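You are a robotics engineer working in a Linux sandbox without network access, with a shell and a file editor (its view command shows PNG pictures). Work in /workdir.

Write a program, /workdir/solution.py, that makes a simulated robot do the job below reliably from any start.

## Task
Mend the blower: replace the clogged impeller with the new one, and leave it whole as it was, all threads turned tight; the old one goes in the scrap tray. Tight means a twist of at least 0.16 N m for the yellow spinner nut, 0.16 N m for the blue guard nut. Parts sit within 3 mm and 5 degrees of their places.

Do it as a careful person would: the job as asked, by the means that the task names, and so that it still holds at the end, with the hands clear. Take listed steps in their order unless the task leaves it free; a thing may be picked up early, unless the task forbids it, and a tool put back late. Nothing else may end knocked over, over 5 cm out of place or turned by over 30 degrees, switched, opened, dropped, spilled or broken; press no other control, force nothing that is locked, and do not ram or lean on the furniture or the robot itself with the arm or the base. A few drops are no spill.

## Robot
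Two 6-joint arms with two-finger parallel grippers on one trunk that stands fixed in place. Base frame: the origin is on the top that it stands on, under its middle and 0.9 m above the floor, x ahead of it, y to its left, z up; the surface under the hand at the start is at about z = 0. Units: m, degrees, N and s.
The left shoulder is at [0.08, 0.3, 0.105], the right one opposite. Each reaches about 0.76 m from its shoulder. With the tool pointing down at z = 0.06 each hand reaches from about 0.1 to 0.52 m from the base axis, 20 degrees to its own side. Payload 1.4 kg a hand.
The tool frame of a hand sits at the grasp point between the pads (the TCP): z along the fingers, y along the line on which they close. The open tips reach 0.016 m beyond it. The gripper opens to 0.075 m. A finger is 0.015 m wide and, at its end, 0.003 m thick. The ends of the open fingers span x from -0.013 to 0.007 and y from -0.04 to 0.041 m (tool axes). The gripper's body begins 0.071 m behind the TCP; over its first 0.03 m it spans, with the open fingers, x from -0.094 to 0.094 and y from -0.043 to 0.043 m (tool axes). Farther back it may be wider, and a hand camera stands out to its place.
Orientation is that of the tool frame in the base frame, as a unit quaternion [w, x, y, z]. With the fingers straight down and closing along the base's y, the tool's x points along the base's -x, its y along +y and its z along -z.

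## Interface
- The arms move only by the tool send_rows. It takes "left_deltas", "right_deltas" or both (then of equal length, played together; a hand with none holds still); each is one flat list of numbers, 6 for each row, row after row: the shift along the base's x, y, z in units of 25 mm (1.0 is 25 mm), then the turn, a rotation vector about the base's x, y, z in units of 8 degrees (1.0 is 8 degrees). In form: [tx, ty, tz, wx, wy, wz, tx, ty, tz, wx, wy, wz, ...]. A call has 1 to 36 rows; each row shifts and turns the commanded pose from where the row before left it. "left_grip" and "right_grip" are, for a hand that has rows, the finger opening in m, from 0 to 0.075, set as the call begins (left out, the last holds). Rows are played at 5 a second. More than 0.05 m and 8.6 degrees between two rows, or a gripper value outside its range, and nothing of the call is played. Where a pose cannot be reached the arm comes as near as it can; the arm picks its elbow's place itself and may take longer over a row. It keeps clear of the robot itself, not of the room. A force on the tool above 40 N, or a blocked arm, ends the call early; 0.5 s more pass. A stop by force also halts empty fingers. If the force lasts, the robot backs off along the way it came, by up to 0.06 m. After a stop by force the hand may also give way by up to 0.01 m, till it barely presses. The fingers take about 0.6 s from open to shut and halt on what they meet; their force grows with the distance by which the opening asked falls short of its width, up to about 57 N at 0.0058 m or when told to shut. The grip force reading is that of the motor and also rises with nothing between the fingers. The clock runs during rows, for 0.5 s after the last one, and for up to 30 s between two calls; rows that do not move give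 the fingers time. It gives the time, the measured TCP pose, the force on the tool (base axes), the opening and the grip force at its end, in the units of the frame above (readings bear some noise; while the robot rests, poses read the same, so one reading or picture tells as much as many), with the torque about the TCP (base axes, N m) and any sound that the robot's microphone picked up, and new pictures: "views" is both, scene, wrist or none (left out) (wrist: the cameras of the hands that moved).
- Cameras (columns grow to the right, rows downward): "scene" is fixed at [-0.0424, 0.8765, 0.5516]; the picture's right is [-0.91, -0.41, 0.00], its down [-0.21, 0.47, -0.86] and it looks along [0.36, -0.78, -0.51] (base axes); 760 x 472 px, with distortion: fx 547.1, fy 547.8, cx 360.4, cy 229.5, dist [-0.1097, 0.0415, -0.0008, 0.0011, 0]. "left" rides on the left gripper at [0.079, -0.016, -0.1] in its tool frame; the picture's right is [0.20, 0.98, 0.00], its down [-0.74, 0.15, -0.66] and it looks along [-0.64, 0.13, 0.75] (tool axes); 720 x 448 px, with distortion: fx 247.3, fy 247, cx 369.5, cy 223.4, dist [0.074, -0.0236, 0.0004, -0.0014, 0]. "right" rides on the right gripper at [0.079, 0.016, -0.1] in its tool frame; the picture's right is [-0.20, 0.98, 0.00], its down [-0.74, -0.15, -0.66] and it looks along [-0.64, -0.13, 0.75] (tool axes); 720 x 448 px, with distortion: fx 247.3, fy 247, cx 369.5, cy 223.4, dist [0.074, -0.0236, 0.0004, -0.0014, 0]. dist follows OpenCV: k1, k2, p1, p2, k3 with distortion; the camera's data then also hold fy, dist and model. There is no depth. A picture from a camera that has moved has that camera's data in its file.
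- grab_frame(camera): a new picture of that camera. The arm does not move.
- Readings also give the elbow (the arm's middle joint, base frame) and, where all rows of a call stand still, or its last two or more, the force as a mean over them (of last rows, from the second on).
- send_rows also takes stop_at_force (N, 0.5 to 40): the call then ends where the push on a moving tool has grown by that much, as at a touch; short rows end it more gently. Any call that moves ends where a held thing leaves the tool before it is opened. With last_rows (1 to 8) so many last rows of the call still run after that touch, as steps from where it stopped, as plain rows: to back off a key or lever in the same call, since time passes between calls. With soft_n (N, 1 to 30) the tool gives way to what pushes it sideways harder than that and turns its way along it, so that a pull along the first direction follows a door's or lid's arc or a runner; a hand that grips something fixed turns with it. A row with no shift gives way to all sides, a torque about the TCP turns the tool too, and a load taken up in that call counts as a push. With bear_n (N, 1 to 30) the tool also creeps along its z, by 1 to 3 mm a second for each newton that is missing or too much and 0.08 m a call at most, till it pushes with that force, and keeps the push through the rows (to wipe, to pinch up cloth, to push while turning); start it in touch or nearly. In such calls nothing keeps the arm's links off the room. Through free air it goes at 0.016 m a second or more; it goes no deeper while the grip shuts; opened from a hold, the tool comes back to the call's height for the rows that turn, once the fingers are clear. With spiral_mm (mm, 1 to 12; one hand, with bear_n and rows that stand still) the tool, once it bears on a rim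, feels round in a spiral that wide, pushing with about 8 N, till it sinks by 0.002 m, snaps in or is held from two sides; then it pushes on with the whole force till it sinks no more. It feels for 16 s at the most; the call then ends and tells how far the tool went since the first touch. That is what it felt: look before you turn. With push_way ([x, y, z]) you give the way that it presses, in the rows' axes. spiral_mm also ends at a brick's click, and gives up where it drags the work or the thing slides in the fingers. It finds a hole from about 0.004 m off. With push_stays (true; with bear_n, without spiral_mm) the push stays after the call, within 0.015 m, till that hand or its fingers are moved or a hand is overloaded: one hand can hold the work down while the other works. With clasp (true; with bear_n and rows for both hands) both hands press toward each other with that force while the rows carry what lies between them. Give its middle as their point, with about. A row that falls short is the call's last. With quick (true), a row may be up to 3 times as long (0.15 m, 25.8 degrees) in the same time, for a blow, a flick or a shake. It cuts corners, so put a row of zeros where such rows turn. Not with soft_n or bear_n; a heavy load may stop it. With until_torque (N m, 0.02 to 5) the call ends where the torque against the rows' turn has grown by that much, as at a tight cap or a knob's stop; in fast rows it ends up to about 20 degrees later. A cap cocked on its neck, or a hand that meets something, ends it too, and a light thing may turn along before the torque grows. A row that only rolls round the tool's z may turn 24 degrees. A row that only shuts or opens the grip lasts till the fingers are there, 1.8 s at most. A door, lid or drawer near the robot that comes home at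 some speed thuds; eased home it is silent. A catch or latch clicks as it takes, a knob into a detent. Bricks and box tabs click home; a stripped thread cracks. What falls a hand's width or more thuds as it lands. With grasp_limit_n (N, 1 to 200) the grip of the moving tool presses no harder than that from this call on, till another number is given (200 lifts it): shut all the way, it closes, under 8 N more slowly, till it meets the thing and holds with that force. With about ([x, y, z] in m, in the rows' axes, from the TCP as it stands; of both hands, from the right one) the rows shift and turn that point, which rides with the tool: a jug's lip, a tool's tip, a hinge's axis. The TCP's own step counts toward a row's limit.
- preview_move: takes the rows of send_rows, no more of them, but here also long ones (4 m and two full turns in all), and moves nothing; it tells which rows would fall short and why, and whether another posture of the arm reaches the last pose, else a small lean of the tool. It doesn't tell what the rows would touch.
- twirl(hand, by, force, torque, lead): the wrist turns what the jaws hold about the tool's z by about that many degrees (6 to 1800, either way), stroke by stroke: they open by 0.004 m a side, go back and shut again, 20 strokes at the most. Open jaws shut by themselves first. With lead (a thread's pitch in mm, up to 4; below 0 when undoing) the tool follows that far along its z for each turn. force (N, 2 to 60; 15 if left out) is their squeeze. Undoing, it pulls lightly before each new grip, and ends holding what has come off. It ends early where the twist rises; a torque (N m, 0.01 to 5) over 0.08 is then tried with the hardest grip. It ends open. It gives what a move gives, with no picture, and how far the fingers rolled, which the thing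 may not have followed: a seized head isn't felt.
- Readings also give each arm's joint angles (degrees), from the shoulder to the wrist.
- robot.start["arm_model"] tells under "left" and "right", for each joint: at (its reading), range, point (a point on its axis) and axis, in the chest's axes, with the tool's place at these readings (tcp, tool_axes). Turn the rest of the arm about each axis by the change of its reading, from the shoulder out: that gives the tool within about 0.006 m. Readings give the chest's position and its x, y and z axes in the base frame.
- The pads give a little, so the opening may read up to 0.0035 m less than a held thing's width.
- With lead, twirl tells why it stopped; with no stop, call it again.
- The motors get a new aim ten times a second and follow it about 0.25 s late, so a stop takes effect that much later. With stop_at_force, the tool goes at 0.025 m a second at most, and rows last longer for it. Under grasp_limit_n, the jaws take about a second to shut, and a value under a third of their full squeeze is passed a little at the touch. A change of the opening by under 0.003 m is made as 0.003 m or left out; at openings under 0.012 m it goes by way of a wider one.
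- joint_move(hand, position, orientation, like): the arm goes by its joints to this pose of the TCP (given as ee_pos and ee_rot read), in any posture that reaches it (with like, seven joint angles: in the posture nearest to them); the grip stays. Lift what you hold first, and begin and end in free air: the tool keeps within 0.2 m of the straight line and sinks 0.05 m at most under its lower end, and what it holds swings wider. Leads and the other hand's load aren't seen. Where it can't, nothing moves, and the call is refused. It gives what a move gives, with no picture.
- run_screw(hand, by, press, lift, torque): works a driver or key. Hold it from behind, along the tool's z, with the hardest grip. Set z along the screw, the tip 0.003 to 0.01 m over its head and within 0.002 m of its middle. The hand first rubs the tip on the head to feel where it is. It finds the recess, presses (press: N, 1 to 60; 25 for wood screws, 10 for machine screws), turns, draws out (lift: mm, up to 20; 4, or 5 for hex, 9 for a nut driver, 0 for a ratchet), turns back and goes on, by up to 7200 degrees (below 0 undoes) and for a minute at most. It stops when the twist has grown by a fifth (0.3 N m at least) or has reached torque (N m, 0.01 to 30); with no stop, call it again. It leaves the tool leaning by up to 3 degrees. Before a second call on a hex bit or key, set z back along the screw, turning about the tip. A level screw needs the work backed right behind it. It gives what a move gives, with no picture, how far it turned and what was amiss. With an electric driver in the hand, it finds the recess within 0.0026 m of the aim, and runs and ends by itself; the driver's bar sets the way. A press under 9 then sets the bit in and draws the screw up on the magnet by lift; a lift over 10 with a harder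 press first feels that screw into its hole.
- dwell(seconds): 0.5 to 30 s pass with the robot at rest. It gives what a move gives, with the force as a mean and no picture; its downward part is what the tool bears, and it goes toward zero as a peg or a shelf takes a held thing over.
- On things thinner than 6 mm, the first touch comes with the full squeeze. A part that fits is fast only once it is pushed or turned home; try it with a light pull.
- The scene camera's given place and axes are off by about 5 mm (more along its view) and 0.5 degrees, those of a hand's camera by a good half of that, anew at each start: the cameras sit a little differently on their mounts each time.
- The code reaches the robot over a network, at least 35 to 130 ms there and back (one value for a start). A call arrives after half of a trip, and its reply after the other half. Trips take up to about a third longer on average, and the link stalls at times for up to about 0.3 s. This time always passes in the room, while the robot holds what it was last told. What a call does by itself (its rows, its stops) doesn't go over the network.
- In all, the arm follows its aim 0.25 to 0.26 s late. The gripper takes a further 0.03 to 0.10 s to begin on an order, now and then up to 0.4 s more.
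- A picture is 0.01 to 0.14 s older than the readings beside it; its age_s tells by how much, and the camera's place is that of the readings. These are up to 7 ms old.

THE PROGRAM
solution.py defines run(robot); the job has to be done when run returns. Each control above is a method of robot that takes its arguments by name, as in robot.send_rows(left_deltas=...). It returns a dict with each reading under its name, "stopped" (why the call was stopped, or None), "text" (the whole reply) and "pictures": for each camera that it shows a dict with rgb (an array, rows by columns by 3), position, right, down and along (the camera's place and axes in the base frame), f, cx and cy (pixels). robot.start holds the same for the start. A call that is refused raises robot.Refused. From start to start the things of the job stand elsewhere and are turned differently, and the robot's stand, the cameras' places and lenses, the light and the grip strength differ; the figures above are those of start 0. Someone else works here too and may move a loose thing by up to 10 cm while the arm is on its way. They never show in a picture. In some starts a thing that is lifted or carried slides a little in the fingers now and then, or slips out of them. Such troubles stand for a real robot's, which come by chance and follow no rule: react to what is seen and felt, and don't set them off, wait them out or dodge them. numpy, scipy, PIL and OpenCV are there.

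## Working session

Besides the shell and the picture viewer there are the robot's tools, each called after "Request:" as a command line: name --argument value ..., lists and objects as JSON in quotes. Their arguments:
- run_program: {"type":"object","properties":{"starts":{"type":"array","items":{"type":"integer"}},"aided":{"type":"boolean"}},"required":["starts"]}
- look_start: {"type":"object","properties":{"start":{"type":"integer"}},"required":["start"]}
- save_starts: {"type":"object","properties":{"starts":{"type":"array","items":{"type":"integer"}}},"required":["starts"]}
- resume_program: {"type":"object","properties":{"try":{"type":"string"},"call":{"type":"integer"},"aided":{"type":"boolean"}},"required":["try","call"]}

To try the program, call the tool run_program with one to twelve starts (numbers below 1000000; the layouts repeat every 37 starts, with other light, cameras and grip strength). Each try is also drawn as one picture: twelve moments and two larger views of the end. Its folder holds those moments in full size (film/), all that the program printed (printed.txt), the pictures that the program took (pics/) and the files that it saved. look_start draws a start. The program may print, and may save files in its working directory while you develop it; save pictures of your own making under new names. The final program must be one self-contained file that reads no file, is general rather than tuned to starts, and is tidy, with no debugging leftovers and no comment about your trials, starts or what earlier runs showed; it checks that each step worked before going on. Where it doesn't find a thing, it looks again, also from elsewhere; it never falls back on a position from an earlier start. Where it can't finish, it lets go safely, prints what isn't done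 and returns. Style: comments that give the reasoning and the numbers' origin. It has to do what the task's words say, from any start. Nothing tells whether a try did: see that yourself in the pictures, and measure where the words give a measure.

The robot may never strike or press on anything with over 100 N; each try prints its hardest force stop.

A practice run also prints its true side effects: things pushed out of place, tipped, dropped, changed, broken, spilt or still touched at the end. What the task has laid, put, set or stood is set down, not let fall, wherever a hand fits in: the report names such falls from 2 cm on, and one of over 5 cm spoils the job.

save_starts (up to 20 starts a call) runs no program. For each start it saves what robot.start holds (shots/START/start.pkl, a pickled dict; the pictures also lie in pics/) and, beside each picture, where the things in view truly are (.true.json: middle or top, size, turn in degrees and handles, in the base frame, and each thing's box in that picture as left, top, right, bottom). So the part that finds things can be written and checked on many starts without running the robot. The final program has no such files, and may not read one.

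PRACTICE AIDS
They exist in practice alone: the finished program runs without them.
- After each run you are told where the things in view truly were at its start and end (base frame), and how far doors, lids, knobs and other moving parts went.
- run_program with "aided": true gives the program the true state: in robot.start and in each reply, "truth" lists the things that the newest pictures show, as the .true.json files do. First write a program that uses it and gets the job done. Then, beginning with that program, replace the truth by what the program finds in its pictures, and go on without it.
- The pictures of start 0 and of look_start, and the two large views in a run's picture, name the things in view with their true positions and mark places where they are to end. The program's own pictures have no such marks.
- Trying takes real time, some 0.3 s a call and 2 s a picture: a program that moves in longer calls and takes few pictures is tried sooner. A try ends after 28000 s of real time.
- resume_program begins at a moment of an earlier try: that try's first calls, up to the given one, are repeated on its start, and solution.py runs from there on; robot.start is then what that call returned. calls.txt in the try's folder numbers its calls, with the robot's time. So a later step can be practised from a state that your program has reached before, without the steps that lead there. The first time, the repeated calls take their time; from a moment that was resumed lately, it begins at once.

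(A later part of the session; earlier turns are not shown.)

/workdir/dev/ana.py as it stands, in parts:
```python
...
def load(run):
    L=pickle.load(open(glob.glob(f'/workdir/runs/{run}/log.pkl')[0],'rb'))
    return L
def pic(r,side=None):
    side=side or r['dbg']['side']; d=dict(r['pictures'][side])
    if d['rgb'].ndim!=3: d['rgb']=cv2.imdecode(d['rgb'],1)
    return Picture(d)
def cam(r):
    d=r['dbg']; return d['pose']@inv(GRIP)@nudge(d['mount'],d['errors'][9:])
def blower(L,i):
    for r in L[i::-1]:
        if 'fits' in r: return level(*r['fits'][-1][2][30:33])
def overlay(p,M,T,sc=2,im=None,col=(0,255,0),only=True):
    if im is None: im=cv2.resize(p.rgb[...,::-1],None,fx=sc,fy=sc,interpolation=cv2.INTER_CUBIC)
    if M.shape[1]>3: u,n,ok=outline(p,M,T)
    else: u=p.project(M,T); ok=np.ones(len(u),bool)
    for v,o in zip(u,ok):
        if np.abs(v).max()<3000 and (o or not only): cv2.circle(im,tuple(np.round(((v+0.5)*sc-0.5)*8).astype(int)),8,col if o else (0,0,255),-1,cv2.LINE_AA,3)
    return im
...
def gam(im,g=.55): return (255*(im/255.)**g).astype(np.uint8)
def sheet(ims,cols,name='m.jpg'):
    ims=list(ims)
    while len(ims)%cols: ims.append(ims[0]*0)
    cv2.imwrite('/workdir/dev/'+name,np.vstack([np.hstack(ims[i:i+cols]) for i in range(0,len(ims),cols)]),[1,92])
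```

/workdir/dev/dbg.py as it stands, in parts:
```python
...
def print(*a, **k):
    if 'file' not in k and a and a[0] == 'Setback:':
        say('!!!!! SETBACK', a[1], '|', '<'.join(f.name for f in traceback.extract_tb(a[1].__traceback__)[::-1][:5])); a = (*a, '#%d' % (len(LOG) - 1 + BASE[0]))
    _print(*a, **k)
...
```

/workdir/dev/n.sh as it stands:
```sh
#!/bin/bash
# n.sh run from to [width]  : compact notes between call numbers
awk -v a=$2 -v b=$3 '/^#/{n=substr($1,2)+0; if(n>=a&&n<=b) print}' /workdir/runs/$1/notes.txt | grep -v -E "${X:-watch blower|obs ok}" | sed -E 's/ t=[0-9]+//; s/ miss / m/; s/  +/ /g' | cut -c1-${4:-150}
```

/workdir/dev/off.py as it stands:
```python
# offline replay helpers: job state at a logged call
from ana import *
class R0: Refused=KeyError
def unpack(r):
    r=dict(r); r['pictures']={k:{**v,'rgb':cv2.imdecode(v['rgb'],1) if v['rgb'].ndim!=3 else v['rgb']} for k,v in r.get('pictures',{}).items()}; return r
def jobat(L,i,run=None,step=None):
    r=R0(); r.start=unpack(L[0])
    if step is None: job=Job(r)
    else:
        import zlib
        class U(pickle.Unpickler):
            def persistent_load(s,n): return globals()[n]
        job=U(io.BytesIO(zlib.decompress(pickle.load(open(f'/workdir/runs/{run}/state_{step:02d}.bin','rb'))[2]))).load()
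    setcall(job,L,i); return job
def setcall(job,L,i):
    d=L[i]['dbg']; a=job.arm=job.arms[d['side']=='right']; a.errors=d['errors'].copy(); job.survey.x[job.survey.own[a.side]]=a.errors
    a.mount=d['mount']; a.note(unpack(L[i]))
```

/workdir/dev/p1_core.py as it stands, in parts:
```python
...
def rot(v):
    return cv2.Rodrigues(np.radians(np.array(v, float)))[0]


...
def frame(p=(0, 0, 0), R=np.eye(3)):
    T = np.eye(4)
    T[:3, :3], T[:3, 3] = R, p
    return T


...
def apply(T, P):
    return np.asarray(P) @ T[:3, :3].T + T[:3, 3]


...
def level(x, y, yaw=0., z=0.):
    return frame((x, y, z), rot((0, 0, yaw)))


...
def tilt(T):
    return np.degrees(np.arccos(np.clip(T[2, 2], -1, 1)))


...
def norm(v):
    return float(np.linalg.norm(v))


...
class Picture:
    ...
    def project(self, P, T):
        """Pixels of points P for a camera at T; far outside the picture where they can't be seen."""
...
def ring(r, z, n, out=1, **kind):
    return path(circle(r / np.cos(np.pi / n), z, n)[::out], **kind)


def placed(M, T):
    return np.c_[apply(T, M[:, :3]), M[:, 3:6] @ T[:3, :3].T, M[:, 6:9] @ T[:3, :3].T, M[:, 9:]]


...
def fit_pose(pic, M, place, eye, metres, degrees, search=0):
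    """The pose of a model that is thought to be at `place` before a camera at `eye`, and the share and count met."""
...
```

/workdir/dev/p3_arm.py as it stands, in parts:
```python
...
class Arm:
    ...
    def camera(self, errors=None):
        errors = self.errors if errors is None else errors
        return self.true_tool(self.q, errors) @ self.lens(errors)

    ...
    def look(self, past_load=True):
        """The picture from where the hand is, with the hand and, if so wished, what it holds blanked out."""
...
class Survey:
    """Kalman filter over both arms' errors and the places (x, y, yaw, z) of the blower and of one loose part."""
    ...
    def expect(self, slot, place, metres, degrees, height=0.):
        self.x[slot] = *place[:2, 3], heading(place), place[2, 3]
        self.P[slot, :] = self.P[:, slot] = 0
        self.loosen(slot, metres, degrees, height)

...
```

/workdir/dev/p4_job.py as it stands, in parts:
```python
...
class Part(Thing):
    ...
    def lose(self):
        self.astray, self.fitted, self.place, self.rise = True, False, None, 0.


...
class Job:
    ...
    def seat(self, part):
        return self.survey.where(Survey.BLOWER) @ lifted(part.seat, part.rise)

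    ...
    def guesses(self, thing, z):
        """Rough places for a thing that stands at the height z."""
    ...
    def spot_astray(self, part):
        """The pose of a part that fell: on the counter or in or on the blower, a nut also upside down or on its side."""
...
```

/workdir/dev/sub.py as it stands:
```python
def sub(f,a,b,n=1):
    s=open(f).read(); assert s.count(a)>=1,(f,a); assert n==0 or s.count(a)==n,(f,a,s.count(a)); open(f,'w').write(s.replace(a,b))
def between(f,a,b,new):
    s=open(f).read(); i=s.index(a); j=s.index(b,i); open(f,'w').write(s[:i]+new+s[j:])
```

Request:
run_program --starts '[13,15,16,18]' --aided true

```text
start 13: the program ran to its end; ended at 448 s after 120 calls; force stops 0; side effects: none; picture: runs/015_start13/film.png
truly, at the start (base frame, m): spare hood blower middle [0.216, 0.116, 0.064], turned -107.0 degrees; new impeller middle [0.239, 0.38, 0.026], turned -171.0 degrees; grey inlet guard middle [0.206, 0.119, 0.128], turned -107.0 degrees; yellow spinner nut middle [0.206, 0.119, 0.093], turned -107.0 degrees; blue guard nut middle [0.236, 0.213, 0.129], turned -107.0 degrees; blue guard nut middle [0.177, 0.026, 0.129], turned -107.0 degrees; clogged impeller middle [0.206, 0.119, 0.075], turned -107.0 degrees; scrap tray top [0.414, 0.467, 0.004], turned -82.0 degrees; new grease filter middle [0.39, -0.293, 0.004], its own corners [[0.212, -0.033, 0.005], [0.212, -0.555, 0.005], [0.569, -0.555, 0.005], [0.569, -0.032, 0.005]], 100% lying open; new carbon filter middle [0.378, -0.305, 0.002], its own corners [[0.199, -0.045, 0.002], [0.2, -0.567, 0.002], [0.557, -0.567, 0.002], [0.558, -0.044, 0.002]], 100% lying open; scrap tray middle [0.414, 0.467, 0.015], turned -82.0 degrees;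 saucepan middle [0.635, 0.28, 0.067], turned -90.0 degrees; scrubbing brush middle [0.665, -0.26, 0.042], turned -95.0 degrees; sponge middle [0.655, -0.393, 0.016]; washing-up liquid middle [0.68, -0.14, 0.113], turned -80.0 degrees; measuring jug middle [0.65, 0.56, 0.073], turned 110.0 degrees
truly, at the end (base frame, m): spare hood blower middle [0.217, 0.117, 0.064], turned -108.0 degrees; new impeller middle [0.239, 0.38, 0.026], turned -171.0 degrees; grey inlet guard middle [0.207, 0.12, 0.128], turned -108.0 degrees; yellow spinner nut middle [0.207, 0.12, 0.093], turned -108.0 degrees; blue guard nut middle [0.237, 0.213, 0.135], turned -10.0 degrees; blue guard nut middle [0.177, 0.027, 0.129], turned -108.0 degrees; clogged impeller middle [0.207, 0.12, 0.075], turned -108.0 degrees; scrap tray top [0.414, 0.467, 0.004], turned -82.0 degrees; top drawer unit drawer middle [0.157, -0.477, -0.122], slid to 0.0 (shut 0.0, open 0.475); scrap tray middle [0.414, 0.467, 0.015], turned -82.0 degrees; new carbon filter middle [0.378, -0.305, 0.002], its own corners [[0.199, -0.045, 0.002], [0.2, -0.567, 0.002], [0.557, -0.567, 0.002], [0.558, -0.044, 0.002]], 100% lying open; new grease filter middle [0.39, -0.293, 0.004], its own corners [[0.212, -0.033, 0.005], [0.212, -0.555, 0.005], [0.569, -0.555, 0.005], [0.569, -0.032, 0.005]], 100% lying open
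truly, parts that move: top drawer unit drawer slides from 0 (shut) to 475 (open) mm: 0 at the start, 0 to 0 on the way, 0 at the end
Setback: practice drop #47
Setback: the blue nut cannot be put upright #61
Setback: the blue nut cannot be put upright #75
Setback: the blue nut cannot be put upright #89
Setback: the blue nut cannot be put upright #103
Setback: the blue nut cannot be put upright #117
NOT DONE take off the first guard nut
ended at step 2 447.6

start 15: the program ran to its end; ended at 766 s after 170 calls; force stops 0; side effects: none; picture: runs/015_start15/film.png
truly, at the start (base frame, m): spare hood blower middle [0.255, -0.157, 0.064], turned -96.0 degrees; new impeller middle [0.183, 0.065, 0.026], turned 34.0 degrees; grey inlet guard middle [0.245, -0.156, 0.128], turned -96.0 degrees; yellow spinner nut middle [0.245, -0.156, 0.093], turned -96.0 degrees; blue guard nut middle [0.255, -0.058, 0.129], turned -96.0 degrees; blue guard nut middle [0.234, -0.253, 0.129], turned -96.0 degrees; clogged impeller middle [0.245, -0.156, 0.075], turned -96.0 degrees; scrap tray top [0.383, 0.107, 0.004], turned -76.0 degrees; measuring jug middle [0.6, 0.26, 0.073], turned 110.0 degrees; scrap tray middle [0.383, 0.107, 0.015], turned -76.0 degrees; dial middle [0.65, -0.35, 0.048], turned to 0.0 degrees (shut 0.0, open 355.0); washing-up liquid middle [0.63, -0.44, 0.113], turned -80.0 degrees; kitchen timer middle [0.65, -0.35, 0.017], turned -90.0 degrees; new grease filter middle [0.34, -0.593, 0.004], its own corners [[0.162, -0.333, 0.005], [0.162, -0.855, 0.005], [0.519, -0.855, 0.005], [0.519, -0.332, 0.005]], 100% lying open; saucepan middle [0.585, -0.02, 0.067], turned -90.0 degrees; new carbon filter middle [0.328, -0.605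, 0.002], its own corners [[0.149, -0.345, 0.002], [0.15, -0.867, 0.002], [0.507, -0.867, 0.002], [0.508, -0.344, 0.002]], 100% lying open
truly, at the end (base frame, m): spare hood blower middle [0.256, -0.156, 0.064], turned -96.0 degrees; new impeller middle [0.183, 0.065, 0.026], turned 34.0 degrees; grey inlet guard middle [0.246, -0.155, 0.128], turned -96.0 degrees; blue guard nut middle [0.248, -0.103, 0.129], turned 142.0 degrees; clogged impeller middle [0.246, -0.155, 0.075], turned -96.0 degrees; scrap tray top [0.383, 0.107, 0.004], turned -76.0 degrees; new carbon filter middle [0.328, -0.605, 0.002], its own corners [[0.149, -0.345, 0.002], [0.15, -0.867, 0.002], [0.507, -0.867, 0.002], [0.508, -0.344, 0.002]], 100% lying open; new grease filter middle [0.34, -0.593, 0.004], its own corners [[0.162, -0.333, 0.005], [0.162, -0.855, 0.005], [0.519, -0.855, 0.005], [0.519, -0.332, 0.005]], 100% lying open; top drawer unit drawer middle [0.107, -0.777, -0.122], slid to 0.0 (shut 0.0, open 0.475); teaspoon middle [0.0, -0.18, 0.007], turned -86.0 degrees
truly, parts that move: dial turns from 0 (shut) to 355 (open) degrees: 0 at the start, 0 to 0 on the way, 0 at the end; top drawer unit drawer slides from 0 (shut) to 475 (open) mm: 0 at the start, 0 to 0 on the way, 0 at the end
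Setback: practice drop #50
Setback: the blue nut cannot be put upright #81
Setback: the blue nut cannot be put upright #107
Setback: the blue nut cannot be put upright #133
Setback: the blue nut cannot be put upright #150
Setback: the blue nut cannot be put upright #167
NOT DONE take off the first guard nut
ended at step 2 765.8

start 16: the program ran to its end; ended at 1001 s after 223 calls; force stops 0; side effects: blower nut0 on the floor; picture: runs/015_start16/film.png
truly, at the start (base frame, m): spare hood blower middle [0.213, -0.097, 0.064], turned -88.0 degrees; new impeller middle [0.158, 0.112, 0.026], turned -57.0 degrees; grey inlet guard middle [0.203, -0.097, 0.128], turned -88.0 degrees; yellow spinner nut middle [0.203, -0.097, 0.093], turned -88.0 degrees; blue guard nut middle [0.199, 0.001, 0.129], turned -88.0 degrees; blue guard nut middle [0.206, -0.195, 0.129], turned -88.0 degrees; clogged impeller middle [0.203, -0.097, 0.075], turned -88.0 degrees; scrap tray top [0.383, 0.164, 0.004], turned -84.0 degrees; scrap tray middle [0.383, 0.164, 0.015], turned -84.0 degrees; measuring jug middle [0.6, 0.31, 0.073], turned 110.0 degrees; washing-up liquid middle [0.63, -0.39, 0.113], turned -80.0 degrees; dial middle [0.65, -0.3, 0.048], turned to 0.0 degrees (shut 0.0, open 355.0); kitchen timer middle [0.65, -0.3, 0.017], turned -90.0 degrees; new grease filter middle [0.34, -0.543, 0.004], its own corners [[0.162, -0.283, 0.005], [0.162, -0.805, 0.005], [0.519, -0.805, 0.005], [0.519, -0.282, 0.005]], 100% lying open; saucepan middle [0.585, 0.03, 0.067], turned -90.0 degrees; new carbon filter middle [0.328, -0.555, 0.002], its own corners [[0.149, -0.295, 0.002], [0.15, -0.817, 0.002], [0.507, -0.817, 0.002], [0.508, -0.294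, 0.002]], 100% lying open
truly, at the end (base frame, m): spare hood blower middle [0.214, -0.096, 0.064], turned -88.0 degrees; new impeller middle [0.158, 0.112, 0.026], turned -57.0 degrees; grey inlet guard middle [0.204, -0.097, 0.128], turned -88.0 degrees; blue guard nut middle [-0.255, -0.954, -0.892], turned 55.0 degrees; blue guard nut middle [0.206, -0.195, 0.129], turned -88.0 degrees; clogged impeller middle [0.204, -0.097, 0.075], turned -88.0 degrees; scrap tray top [0.383, 0.164, 0.004], turned -84.0 degrees; new carbon filter middle [0.328, -0.555, 0.002], its own corners [[0.149, -0.295, 0.002], [0.15, -0.817, 0.002], [0.507, -0.817, 0.002], [0.508, -0.294, 0.002]], 100% lying open; new grease filter middle [0.34, -0.543, 0.004], its own corners [[0.162, -0.283, 0.005], [0.162, -0.805, 0.005], [0.519, -0.805, 0.005], [0.519, -0.282, 0.005]], 100% lying open; top drawer unit drawer middle [0.107, -0.727, -0.122], slid to 0.0 (shut 0.0, open 0.475)
truly, parts that move: dial turns from 0 (shut) to 355 (open) degrees: 0 at the start, 0 to 0 on the way, 0 at the end; top drawer unit drawer slides from 0 (shut) to 475 (open) mm: 0 at the start, 0 to 0 on the way, 0 at the end
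Setback: practice drop #64
Setback: the blue nut is nowhere to be seen #97
Setback: the blue nut is nowhere to be seen #126
Setback: the blue nut is nowhere to be seen #155
Setback: the blue nut is nowhere to be seen #184
Setback: the blue nut is nowhere to be seen #220
NOT DONE take off the first guard nut
ended at step 2 1000.8

start 18: the program ran to its end; ended at 453 s after 129 calls; force stops 0; side effects: none; picture: runs/015_start18/film.png
truly, at the start (base frame, m): spare hood blower middle [0.298, 0.208, 0.064], turned -63.0 degrees; new impeller middle [0.157, 0.515, 0.026], turned 116.0 degrees; grey inlet guard middle [0.289, 0.203, 0.128], turned -63.0 degrees; yellow spinner nut middle [0.288, 0.203, 0.093], turned -63.0 degrees; blue guard nut middle [0.244, 0.291, 0.129], turned -63.0 degrees; blue guard nut middle [0.333, 0.116, 0.129], turned -63.0 degrees; clogged impeller middle [0.288, 0.203, 0.075], turned -63.0 degrees; scrap tray top [0.359, 0.508, 0.004], turned -89.0 degrees; new grease filter middle [0.34, -0.243, 0.004], its own corners [[0.162, 0.017, 0.005], [0.162, -0.505, 0.005], [0.519, -0.505, 0.005], [0.519, 0.018, 0.005]], 100% lying open; new carbon filter middle [0.328, -0.255, 0.002], its own corners [[0.149, 0.005, 0.002], [0.15, -0.517, 0.002], [0.507, -0.517, 0.002], [0.508, 0.006, 0.002]], 100% lying open; saucepan middle [0.585, 0.33, 0.067], turned -90.0 degrees; sponge middle [0.605, -0.343, 0.016]; scrap tray middle [0.359, 0.508, 0.015], turned -89.0 degrees; scrubbing brush middle [0.615, -0.21, 0.042], turned -95.0 degrees; washing-up liquid middle [0.63, -0.09, 0.113], turned -80.0 degrees; measuring jug middle [0.6, 0.61, 0.073], turned 110.0 degrees
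truly, at the end (base frame, m): spare hood blower middle [0.297, 0.208, 0.064], turned -63.0 degrees; new impeller middle [0.157, 0.515, 0.026], turned 116.0 degrees; grey inlet guard middle [0.288, 0.203, 0.128], turned -63.0 degrees; yellow spinner nut middle [0.288, 0.203, 0.093], turned -63.0 degrees; blue guard nut middle [0.333, 0.116, 0.129], turned -63.0 degrees; clogged impeller middle [0.288, 0.204, 0.075], turned -63.0 degrees; scrap tray top [0.359, 0.508, 0.004], turned -89.0 degrees; scrap tray middle [0.359, 0.508, 0.015], turned -89.0 degrees; new carbon filter middle [0.328, -0.255, 0.002], its own corners [[0.149, 0.005, 0.002], [0.15, -0.517, 0.002], [0.507, -0.517, 0.002], [0.508, 0.006, 0.002]], 100% lying open; new grease filter middle [0.34, -0.243, 0.004], its own corners [[0.162, 0.017, 0.005], [0.162, -0.505, 0.005], [0.519, -0.505, 0.005], [0.519, 0.018, 0.005]], 100% lying open
truly, parts that move: dial turns from 0 (shut) to 355 (open) degrees: 0 at the start, 0 to 0 on the way, 0 at the end
Setback: practice drop #56
Setback: the blue nut cannot be put upright #70
Setback: the blue nut cannot be put upright #84
Setback: the blue nut cannot be put upright #98
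Setback: the blue nut cannot be put upright #112
Setback: the blue nut cannot be put upright #126
NOT DONE take off the first guard nut
ended at step 2 453.1
```

```bash
cd /workdir/dev; for s in 13:46:56 15:49:64 18:55:63 16:63:65; do IFS=: read a b c <<< $s; X=xx ./n.sh 015_start$a $b $c 150 | sed -E 's/ m\[.*//' ; echo; done
```

```text
#46 drop<park l [238.8 212.8 187.8] y-26 l12
#47 drop<park l [238.8 212.4 188.6] y-26 l13
#47 DROP blue nut from 189 [([0.237, 0.213, 0.135], 0), ([0.177, 0.027, 0.129], 0)]
#47 !!!!! SETBACK practice drop | park<take_off<<lambda><attempt
#48 back_off<<module> l [239.5 212.3 188.2] y-26 l12
#49 back_off<<module> l [240.4 212.9 199.5] y-26 l15
#50 travel<search l [240.1 213.6 199.7] y-26 l15
#50 astray blue nut [242.5 211.2 123.5 0.2 -164.5] est-truth [5.5 -1.8 -3.5] yaw 2/-10 tilt 0
#50 watch blue nut True est-truth [5.5 -1.8 -3.5] yaw 2/-10 tilt 0
#51 travel<retrieve l [241.8 212.8 322.8] y-77 l42
#51 astray blue nut None 
#51 watch blue nut False est-truth [5.5 -1.8 -3.5] yaw 2/-10 tilt 0
#52 travel<search l [241.0 213.8 200.9] y-26 l15
#52 astray blue nut [242.2 211.2 123.2 0.1 30.5] est-truth [5.3 -1.8 -3.8] yaw 2/-10 tilt 0
#52 watch blue nut True est-truth [5.3 -1.8 -3.8] yaw 2/-10 tilt 0
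#53 travel<retrieve l [240.3 213.1 322.6] y-77 l43
#53 astray blue nut None 
#53 watch blue nut False est-truth [5.3 -1.8 -3.8] yaw 2/-10 tilt 0
#54 travel<search l [239.7 213.8 200.9] y-26 l15
#54 astray blue nut [242.4 211.1 123.6 0.4 104.8] est-truth [5.4 -1.9 -3.4] yaw -2/-10 tilt 0
#54 watch blue nut True est-truth [5.4 -1.9 -3.4] yaw -2/-10 tilt 0
#55 travel<retrieve l [240.7 213.5 323.3] y-77 l43
#55 astray blue nut None 
#55 watch blue nut False est-truth [5.4 -1.9 -3.4] yaw -2/-10 tilt 0
#56 travel<search l [239.9 214.9 200.5] y-26 l15
#56 astray blue nut [242.0 211.0 123.5 0.1 10.6] est-truth [5.0 -2.0 -3.5] yaw 2/-10 tilt 0
#56 watch blue nut True est-truth [5.0 -2.0 -3.5] yaw 2/-10 tilt 0

#49 drop<park r [258.0 -58.4 169.5] y54 l7
#50 drop<park r [257.6 -58.8 169.8] y54 l7
#50 DROP blue nut from 169 [([0.248, -0.103, 0.129], 179), ([0.234, -0.253, 0.129], 0)]
#50 !!!!! SETBACK practice drop | park<take_off<<lambda><attempt
#51 back_off<<module> r [257.9 -58.1 170.0] y54 l7
#52 back_off<<module> r [257.5 -58.3 199.6] y54 l12
#53 travel<search r [257.2 -59.6 199.7] y51 l12
#53 astray blue nut None 
#53 watch blue nut False 
#54 travel<search r [256.6 -61.2 199.4] y130 l12
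#54 astray blue nut None 
#54 watch blue nut False 
#55 travel<search r [257.1 -57.7 200.2] y-29 l13
#55 astray blue nut [252.1 -98.7 138.3 179.0 -97.2] est-truth [4.1 4.2 1.3] yaw -1/142 tilt 179
#55 watch blue nut True est-truth [4.1 4.2 1.3] yaw -1/142 tilt 179
#56 travel<retrieve r [253.6 -99.8 338.3] y-6 l40
#56 astray blue nut None 
#56 watch blue nut False est-truth [4.1 4.2 1.3] yaw -1/142 tilt 179
#57 travel<search r [251.5 -100.8 202.3] y46 l12
#57 astray blue nut None 
#57 watch blue nut False 
#58 travel<search r [253.3 -102.7 200.0] y125 l12
#58 astray blue nut None 
#58 watch blue nut False 
#59 travel<search r [253.8 -100.6 201.4] y-33 l12
#59 astray blue nut None 
#59 watch blue nut False 
#60 travel<search r [248.3 -153.7 200.5] y38 l13
#60 astray blue nut [251.7 -100.1 136.0 177.6 167.1] est-truth [3.4 3.0 -1.0] yaw 4/142 tilt 179
#60 watch blue nut True est-truth [3.4 3.0 -1.0] yaw 4/142 tilt 179
#61 travel<retrieve r [251.5 -99.9 337.1] y-6 l40
#61 astray blue nut None 
#61 watch blue nut False est-truth [3.4 3.0 -1.0] yaw 4/142 tilt 179
#62 travel<search r [249.6 -100.5 200.6] y46 l12
#62 astray blue nut None 
#62 watch blue nut False 
#63 travel<search r [250.5 -102.5 199.7] y126 l12
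#63 astray blue nut None 
#63 watch blue nut False 
#64 travel<search r [251.4 -99.8 200.3] y-33 l12
#64 astray blue nut None 
#64 watch blue nut False 

#55 drop<park l [245.3 290.1 183.4] y0 l13
#56 drop<park l [245.3 289.8 183.1] y0 l13
#56 DROP blue nut from 184 [([0.278, 0.267, 0.129], 180), ([0.333, 0.116, 0.129], 0)]
#56 !!!!! SETBACK practice drop | park<take_off<<lambda><attempt
#57 back_off<<module> l [245.3 290.0 183.4] y0 l13
#58 back_off<<module> l [245.5 289.4 198.7] y0 l18
#59 travel<search l [245.3 289.6 199.1] y-3 l17
#59 astray blue nut [276.5 266.1 117.7 3.9 2.3] est-truth [-0.9 -0.9 -3.4] yaw -4/171 tilt 180
#59 watch blue nut True est-truth [-0.9 -0.9 -3.4] yaw -4/171 tilt 180
#60 travel<retrieve l [274.8 265.4 316.9] y-61 l40
#60 astray blue nut None 
#60 watch blue nut False est-truth [-0.9 -0.9 -3.4] yaw -4/171 tilt 180
#61 travel<search l [273.4 265.4 200.8] y-9 l15
#61 astray blue nut [279.0 266.6 135.7 179.1 3.7] est-truth [1.1 -0.4 -1.3] yaw 0/171 tilt 180
#61 watch blue nut True est-truth [1.1 -0.4 -1.3] yaw 0/171 tilt 180
#62 travel<retrieve l [277.5 266.0 333.7] y-58 l45
#62 astray blue nut None 
#62 watch blue nut False est-truth [1.1 -0.4 -1.3] yaw 0/171 tilt 180
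#63 travel<search l [277.4 265.7 200.2] y-9 l15
#63 astray blue nut [278.8 266.6 135.3 179.1 -19.3] est-truth [0.9 -0.4 -1.7] yaw -0/171 tilt 180
#63 watch blue nut True est-truth [0.9 -0.4 -1.7] yaw -0/171 tilt 180

#63 drop<park r [196.9 5.9 170.3] y66 l25
#64 drop<park r [196.1 6.5 170.8] y66 l25
#64 DROP blue nut from 172 [([-0.33, -0.939, -0.884], 63), ([0.206, -0.195, 0.129], 0)]
#64 !!!!! SETBACK practice drop | park<take_off<<lambda><attempt
#65 back_off<<module> r [196.9 5.9 170.4] y66 l25
```

```bash
cd /workdir/dev; cat > v9.py <<'E'
from off import *
ims=[]
for run,ii,c in (('015_start18',(56,59,61),(.278,.267,.129)),('015_start15',(50,53,54,55,60),(.248,-.103,.129)),('015_start13',(50,),(.237,.213,.135))):
    L=load(run)
    for i in ii:
        p=pic(L[i]); u=p.project(np.array(c),cam(L[i])).astype(int); print(u)
        im=cv2.copyMakeBorder(p.rgb[...,::-1],100,100,100,100,0)[u[1]+100-40:u[1]+100+40,u[0]+100-50:u[0]+100+50]
        ims.append(gam(cv2.resize(im,None,fx=4.5,fy=4.5,interpolation=cv2.INTER_CUBIC),.7))
sheet(ims,3)
E
python3 v9.py
```

```text
[328 170]
[334 149]
[371 125]
[318 110]
[317  84]
[431  99]
[301 183]
[420 156]
[373 126]
```

View /workdir/dev/m.jpg

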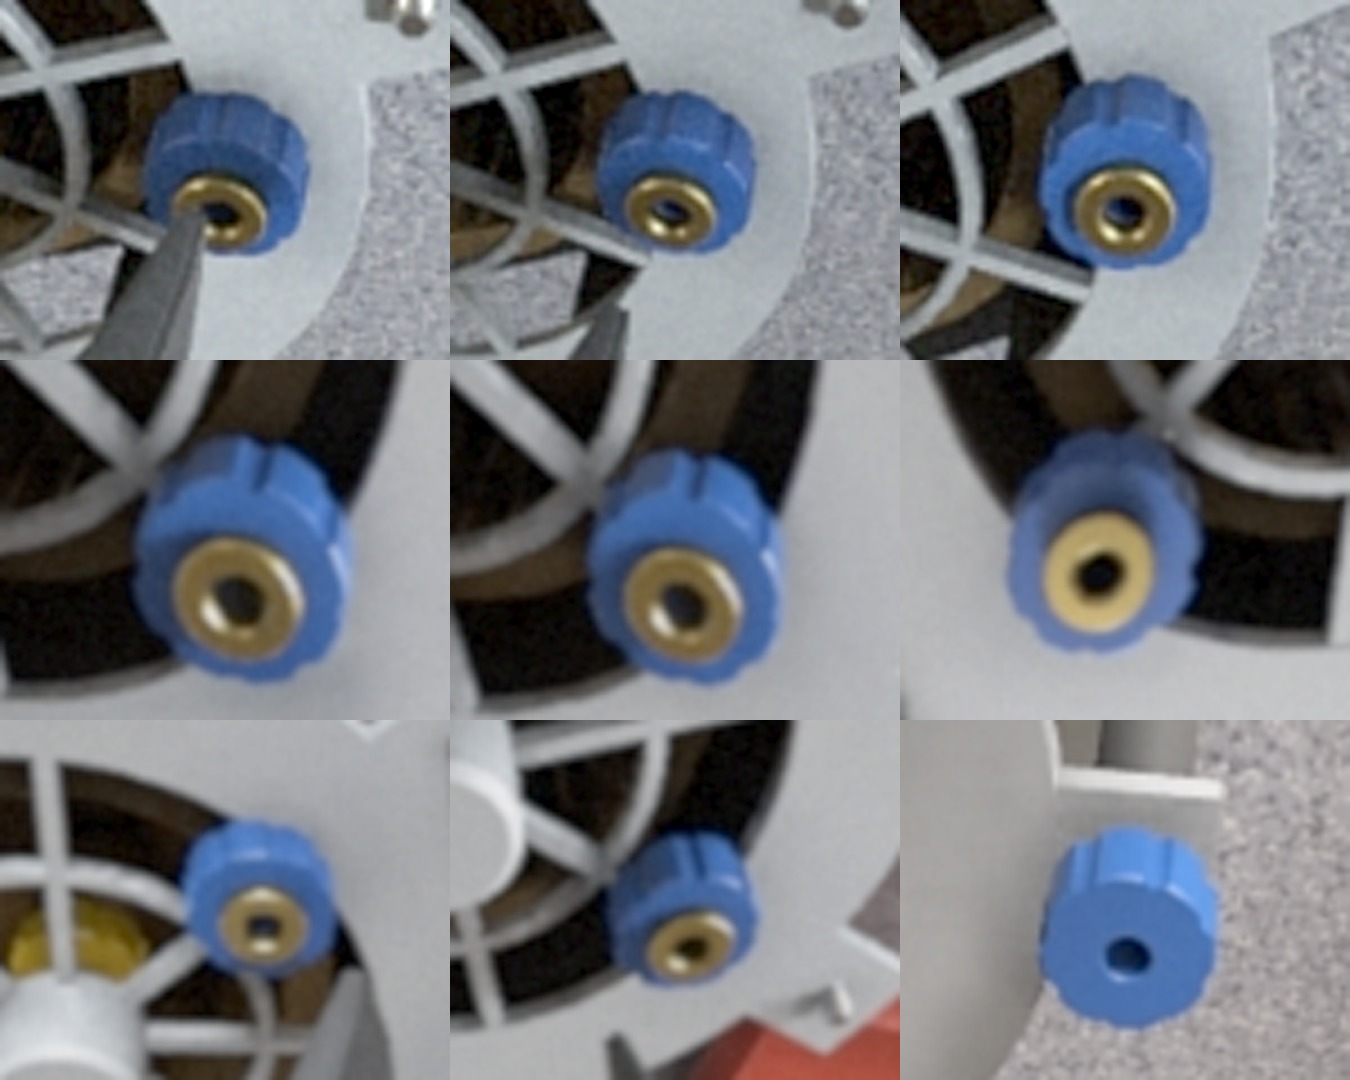

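```bash
cd /workdir/dev; cat > e.py <<'E'
from sub import *
between('p2_parts.py','# A nut is a grooved wheel','IMPELLER = ','''# A nut is a grooved wheel, 12 mm thick, on a brass collar of 4 mm; its edges as seen from above and from below.
FLIP = frame((0, 0, .016), rot((0, 180, 0)))
BORE = ring(.0033, .016, 12, -1, bright=1)
COLLAR = np.vstack([ring(.0074, .016, 24, wall=.004), ring(.0074, .012, 24, wall=-.004), ring(.0029, .016, 12, -1, bright=1)])
NUT = np.vstack([ring(.0126, .016, 32, wall=.012), ring(.0126, .004, 32, wall=-.012), BORE,
                 placed(np.vstack([ring(.0126, .012, 32, wall=.012), ring(.0126, 0, 32, wall=-.012), COLLAR]), FLIP)])
''')
E
python3 e.py; cat > v10.py <<'E'
from off import *
import time
def tru(r,name): return [t for t in r.get('truth',[]) if name.split()[0] in t['name'] and 'centre' in t]
def mk(run,i,L,which=0):
    job=jobat(L,i); job.arm.load=None; job.blower.place=blower(L,i); job.survey.expect(Survey.BLOWER,job.blower.place,0,0)
    part=job.blue[which]; other=job.blue[1-which]
    part.lose(); return job,part
if __name__=='__main__':
  for run,ii,c in (('015_start18',(59,61,63),(.278,.267,.129)),('015_start15',(53,54,55,57,58,59,60),(.248,-.103,.129)),('015_start13',(50,52),(.237,.213,.135))):
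    L=load(run)
    for i in ii:
        job,part=mk(run,i,L)
        if norm(job.seat(job.blue[1])[:2,3]-c[:2])<.06: job,part=mk(run,i,L,1)
        t=time.time(); P=job.spot_astray(part)
        print(run[4:],i,None if P is None else ((apply(P,(0,0,.008))-c)*1000,round(tilt(P))),'%.1fs'%(time.time()-t),[np.round((g[:2,3]-c[:2])*1000).tolist() for g in job.guesses(part,.12)])
E
python3 v10.py
```

```text
start18 59 (array([-0.92, -0.87, -3.35]), 4) 2.1s [[-5.0, 0.0], [61.0, -156.0]]
start18 61 (array([ 1.66, -0.42, -2.38]), 177) 1.5s [[58.0, -153.0], [1.0, 0.0]]
start18 63 (array([ 1.41, -0.43, -2.66]), 177) 1.5s [[58.0, -153.0], [1.0, 0.0]]
start15 53 None 0.1s []
start15 54 None 0.1s []
start15 55 (array([ 4.59,  3.68, -0.24]), 177) 1.6s [[-11.0, -146.0], [1.0, 7.0]]
start15 57 None 0.2s []
start15 58 None 0.1s []
start15 59 None 0.9s [[-11.0, -146.0]]
start15 60 None 3.9s [[-11.0, -146.0], [-2.0, -2.0]]
start13 50 (array([ 5.47, -1.82, -3.54]), 0) 1.6s [[9.0, -3.0], [-54.0, -192.0]]
start13 52 (array([ 5.25, -1.78, -3.79]), 0) 1.6s [[9.0, -3.0], [-54.0, -192.0]]
```

```bash
cd /workdir/dev; cat > v9.py <<'E'
from v10 import *
ims=[]
for run,ii,c in (('015_start18',(59,61),(.278,.267,.129)),('015_start15',(53,54,55,60),(.248,-.103,.129))):
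    L=load(run)
    for i in ii:
        job,part=mk(run,i,L); p=job.arm.look(); eye=job.arm.camera()
        P=level(*c[:2],0,c[2]-.008)@FLIP
        P,share,met=fit_pose(p,NUT,P,eye,[.006,.006,.003],[3,3,10],20); P,share,met=fit_pose(p,NUT,P,eye,.002,3)
        U,s2,m2=fit_pose(p,NUT,P@FLIP@frame((0,0,-.004)),eye,.002,3)
        print(i,'inv',round(share,2),met,tilt(P).round(),(apply(P,(0,0,.008))-c)*1000,'up',round(s2,2),m2)
        u=p.project(apply(P,(0,0,.008)),eye).astype(int)*5; im=overlay(p,placed(NUT,P),eye,5)
        ims.append(gam(cv2.copyMakeBorder(im,300,300,300,300,0)[u[1]+120:u[1]+480,u[0]+100:u[0]+500],.7))
sheet(ims,3)
E
python3 v9.py
```

```text
59 inv 0.6 43 178.0 [ 1.12 -0.93 -1.39] up 0.72 33
61 inv 0.74 55 177.0 [ 1.48 -0.42 -2.11] up 0.7 32
53 inv 0.72 53 178.0 [ 3.22  3.13 -0.3 ] up 0.57 26
54 inv 0.7 54 179.0 [ 2.6   3.   -0.63] up 0.59 27
55 inv 0.16 12 179.0 [  3.   -11.48   1.24] up 0.2 9
60 inv 0.57 42 178.0 [ 3.47  3.27 -1.19] up 0.59 27
```

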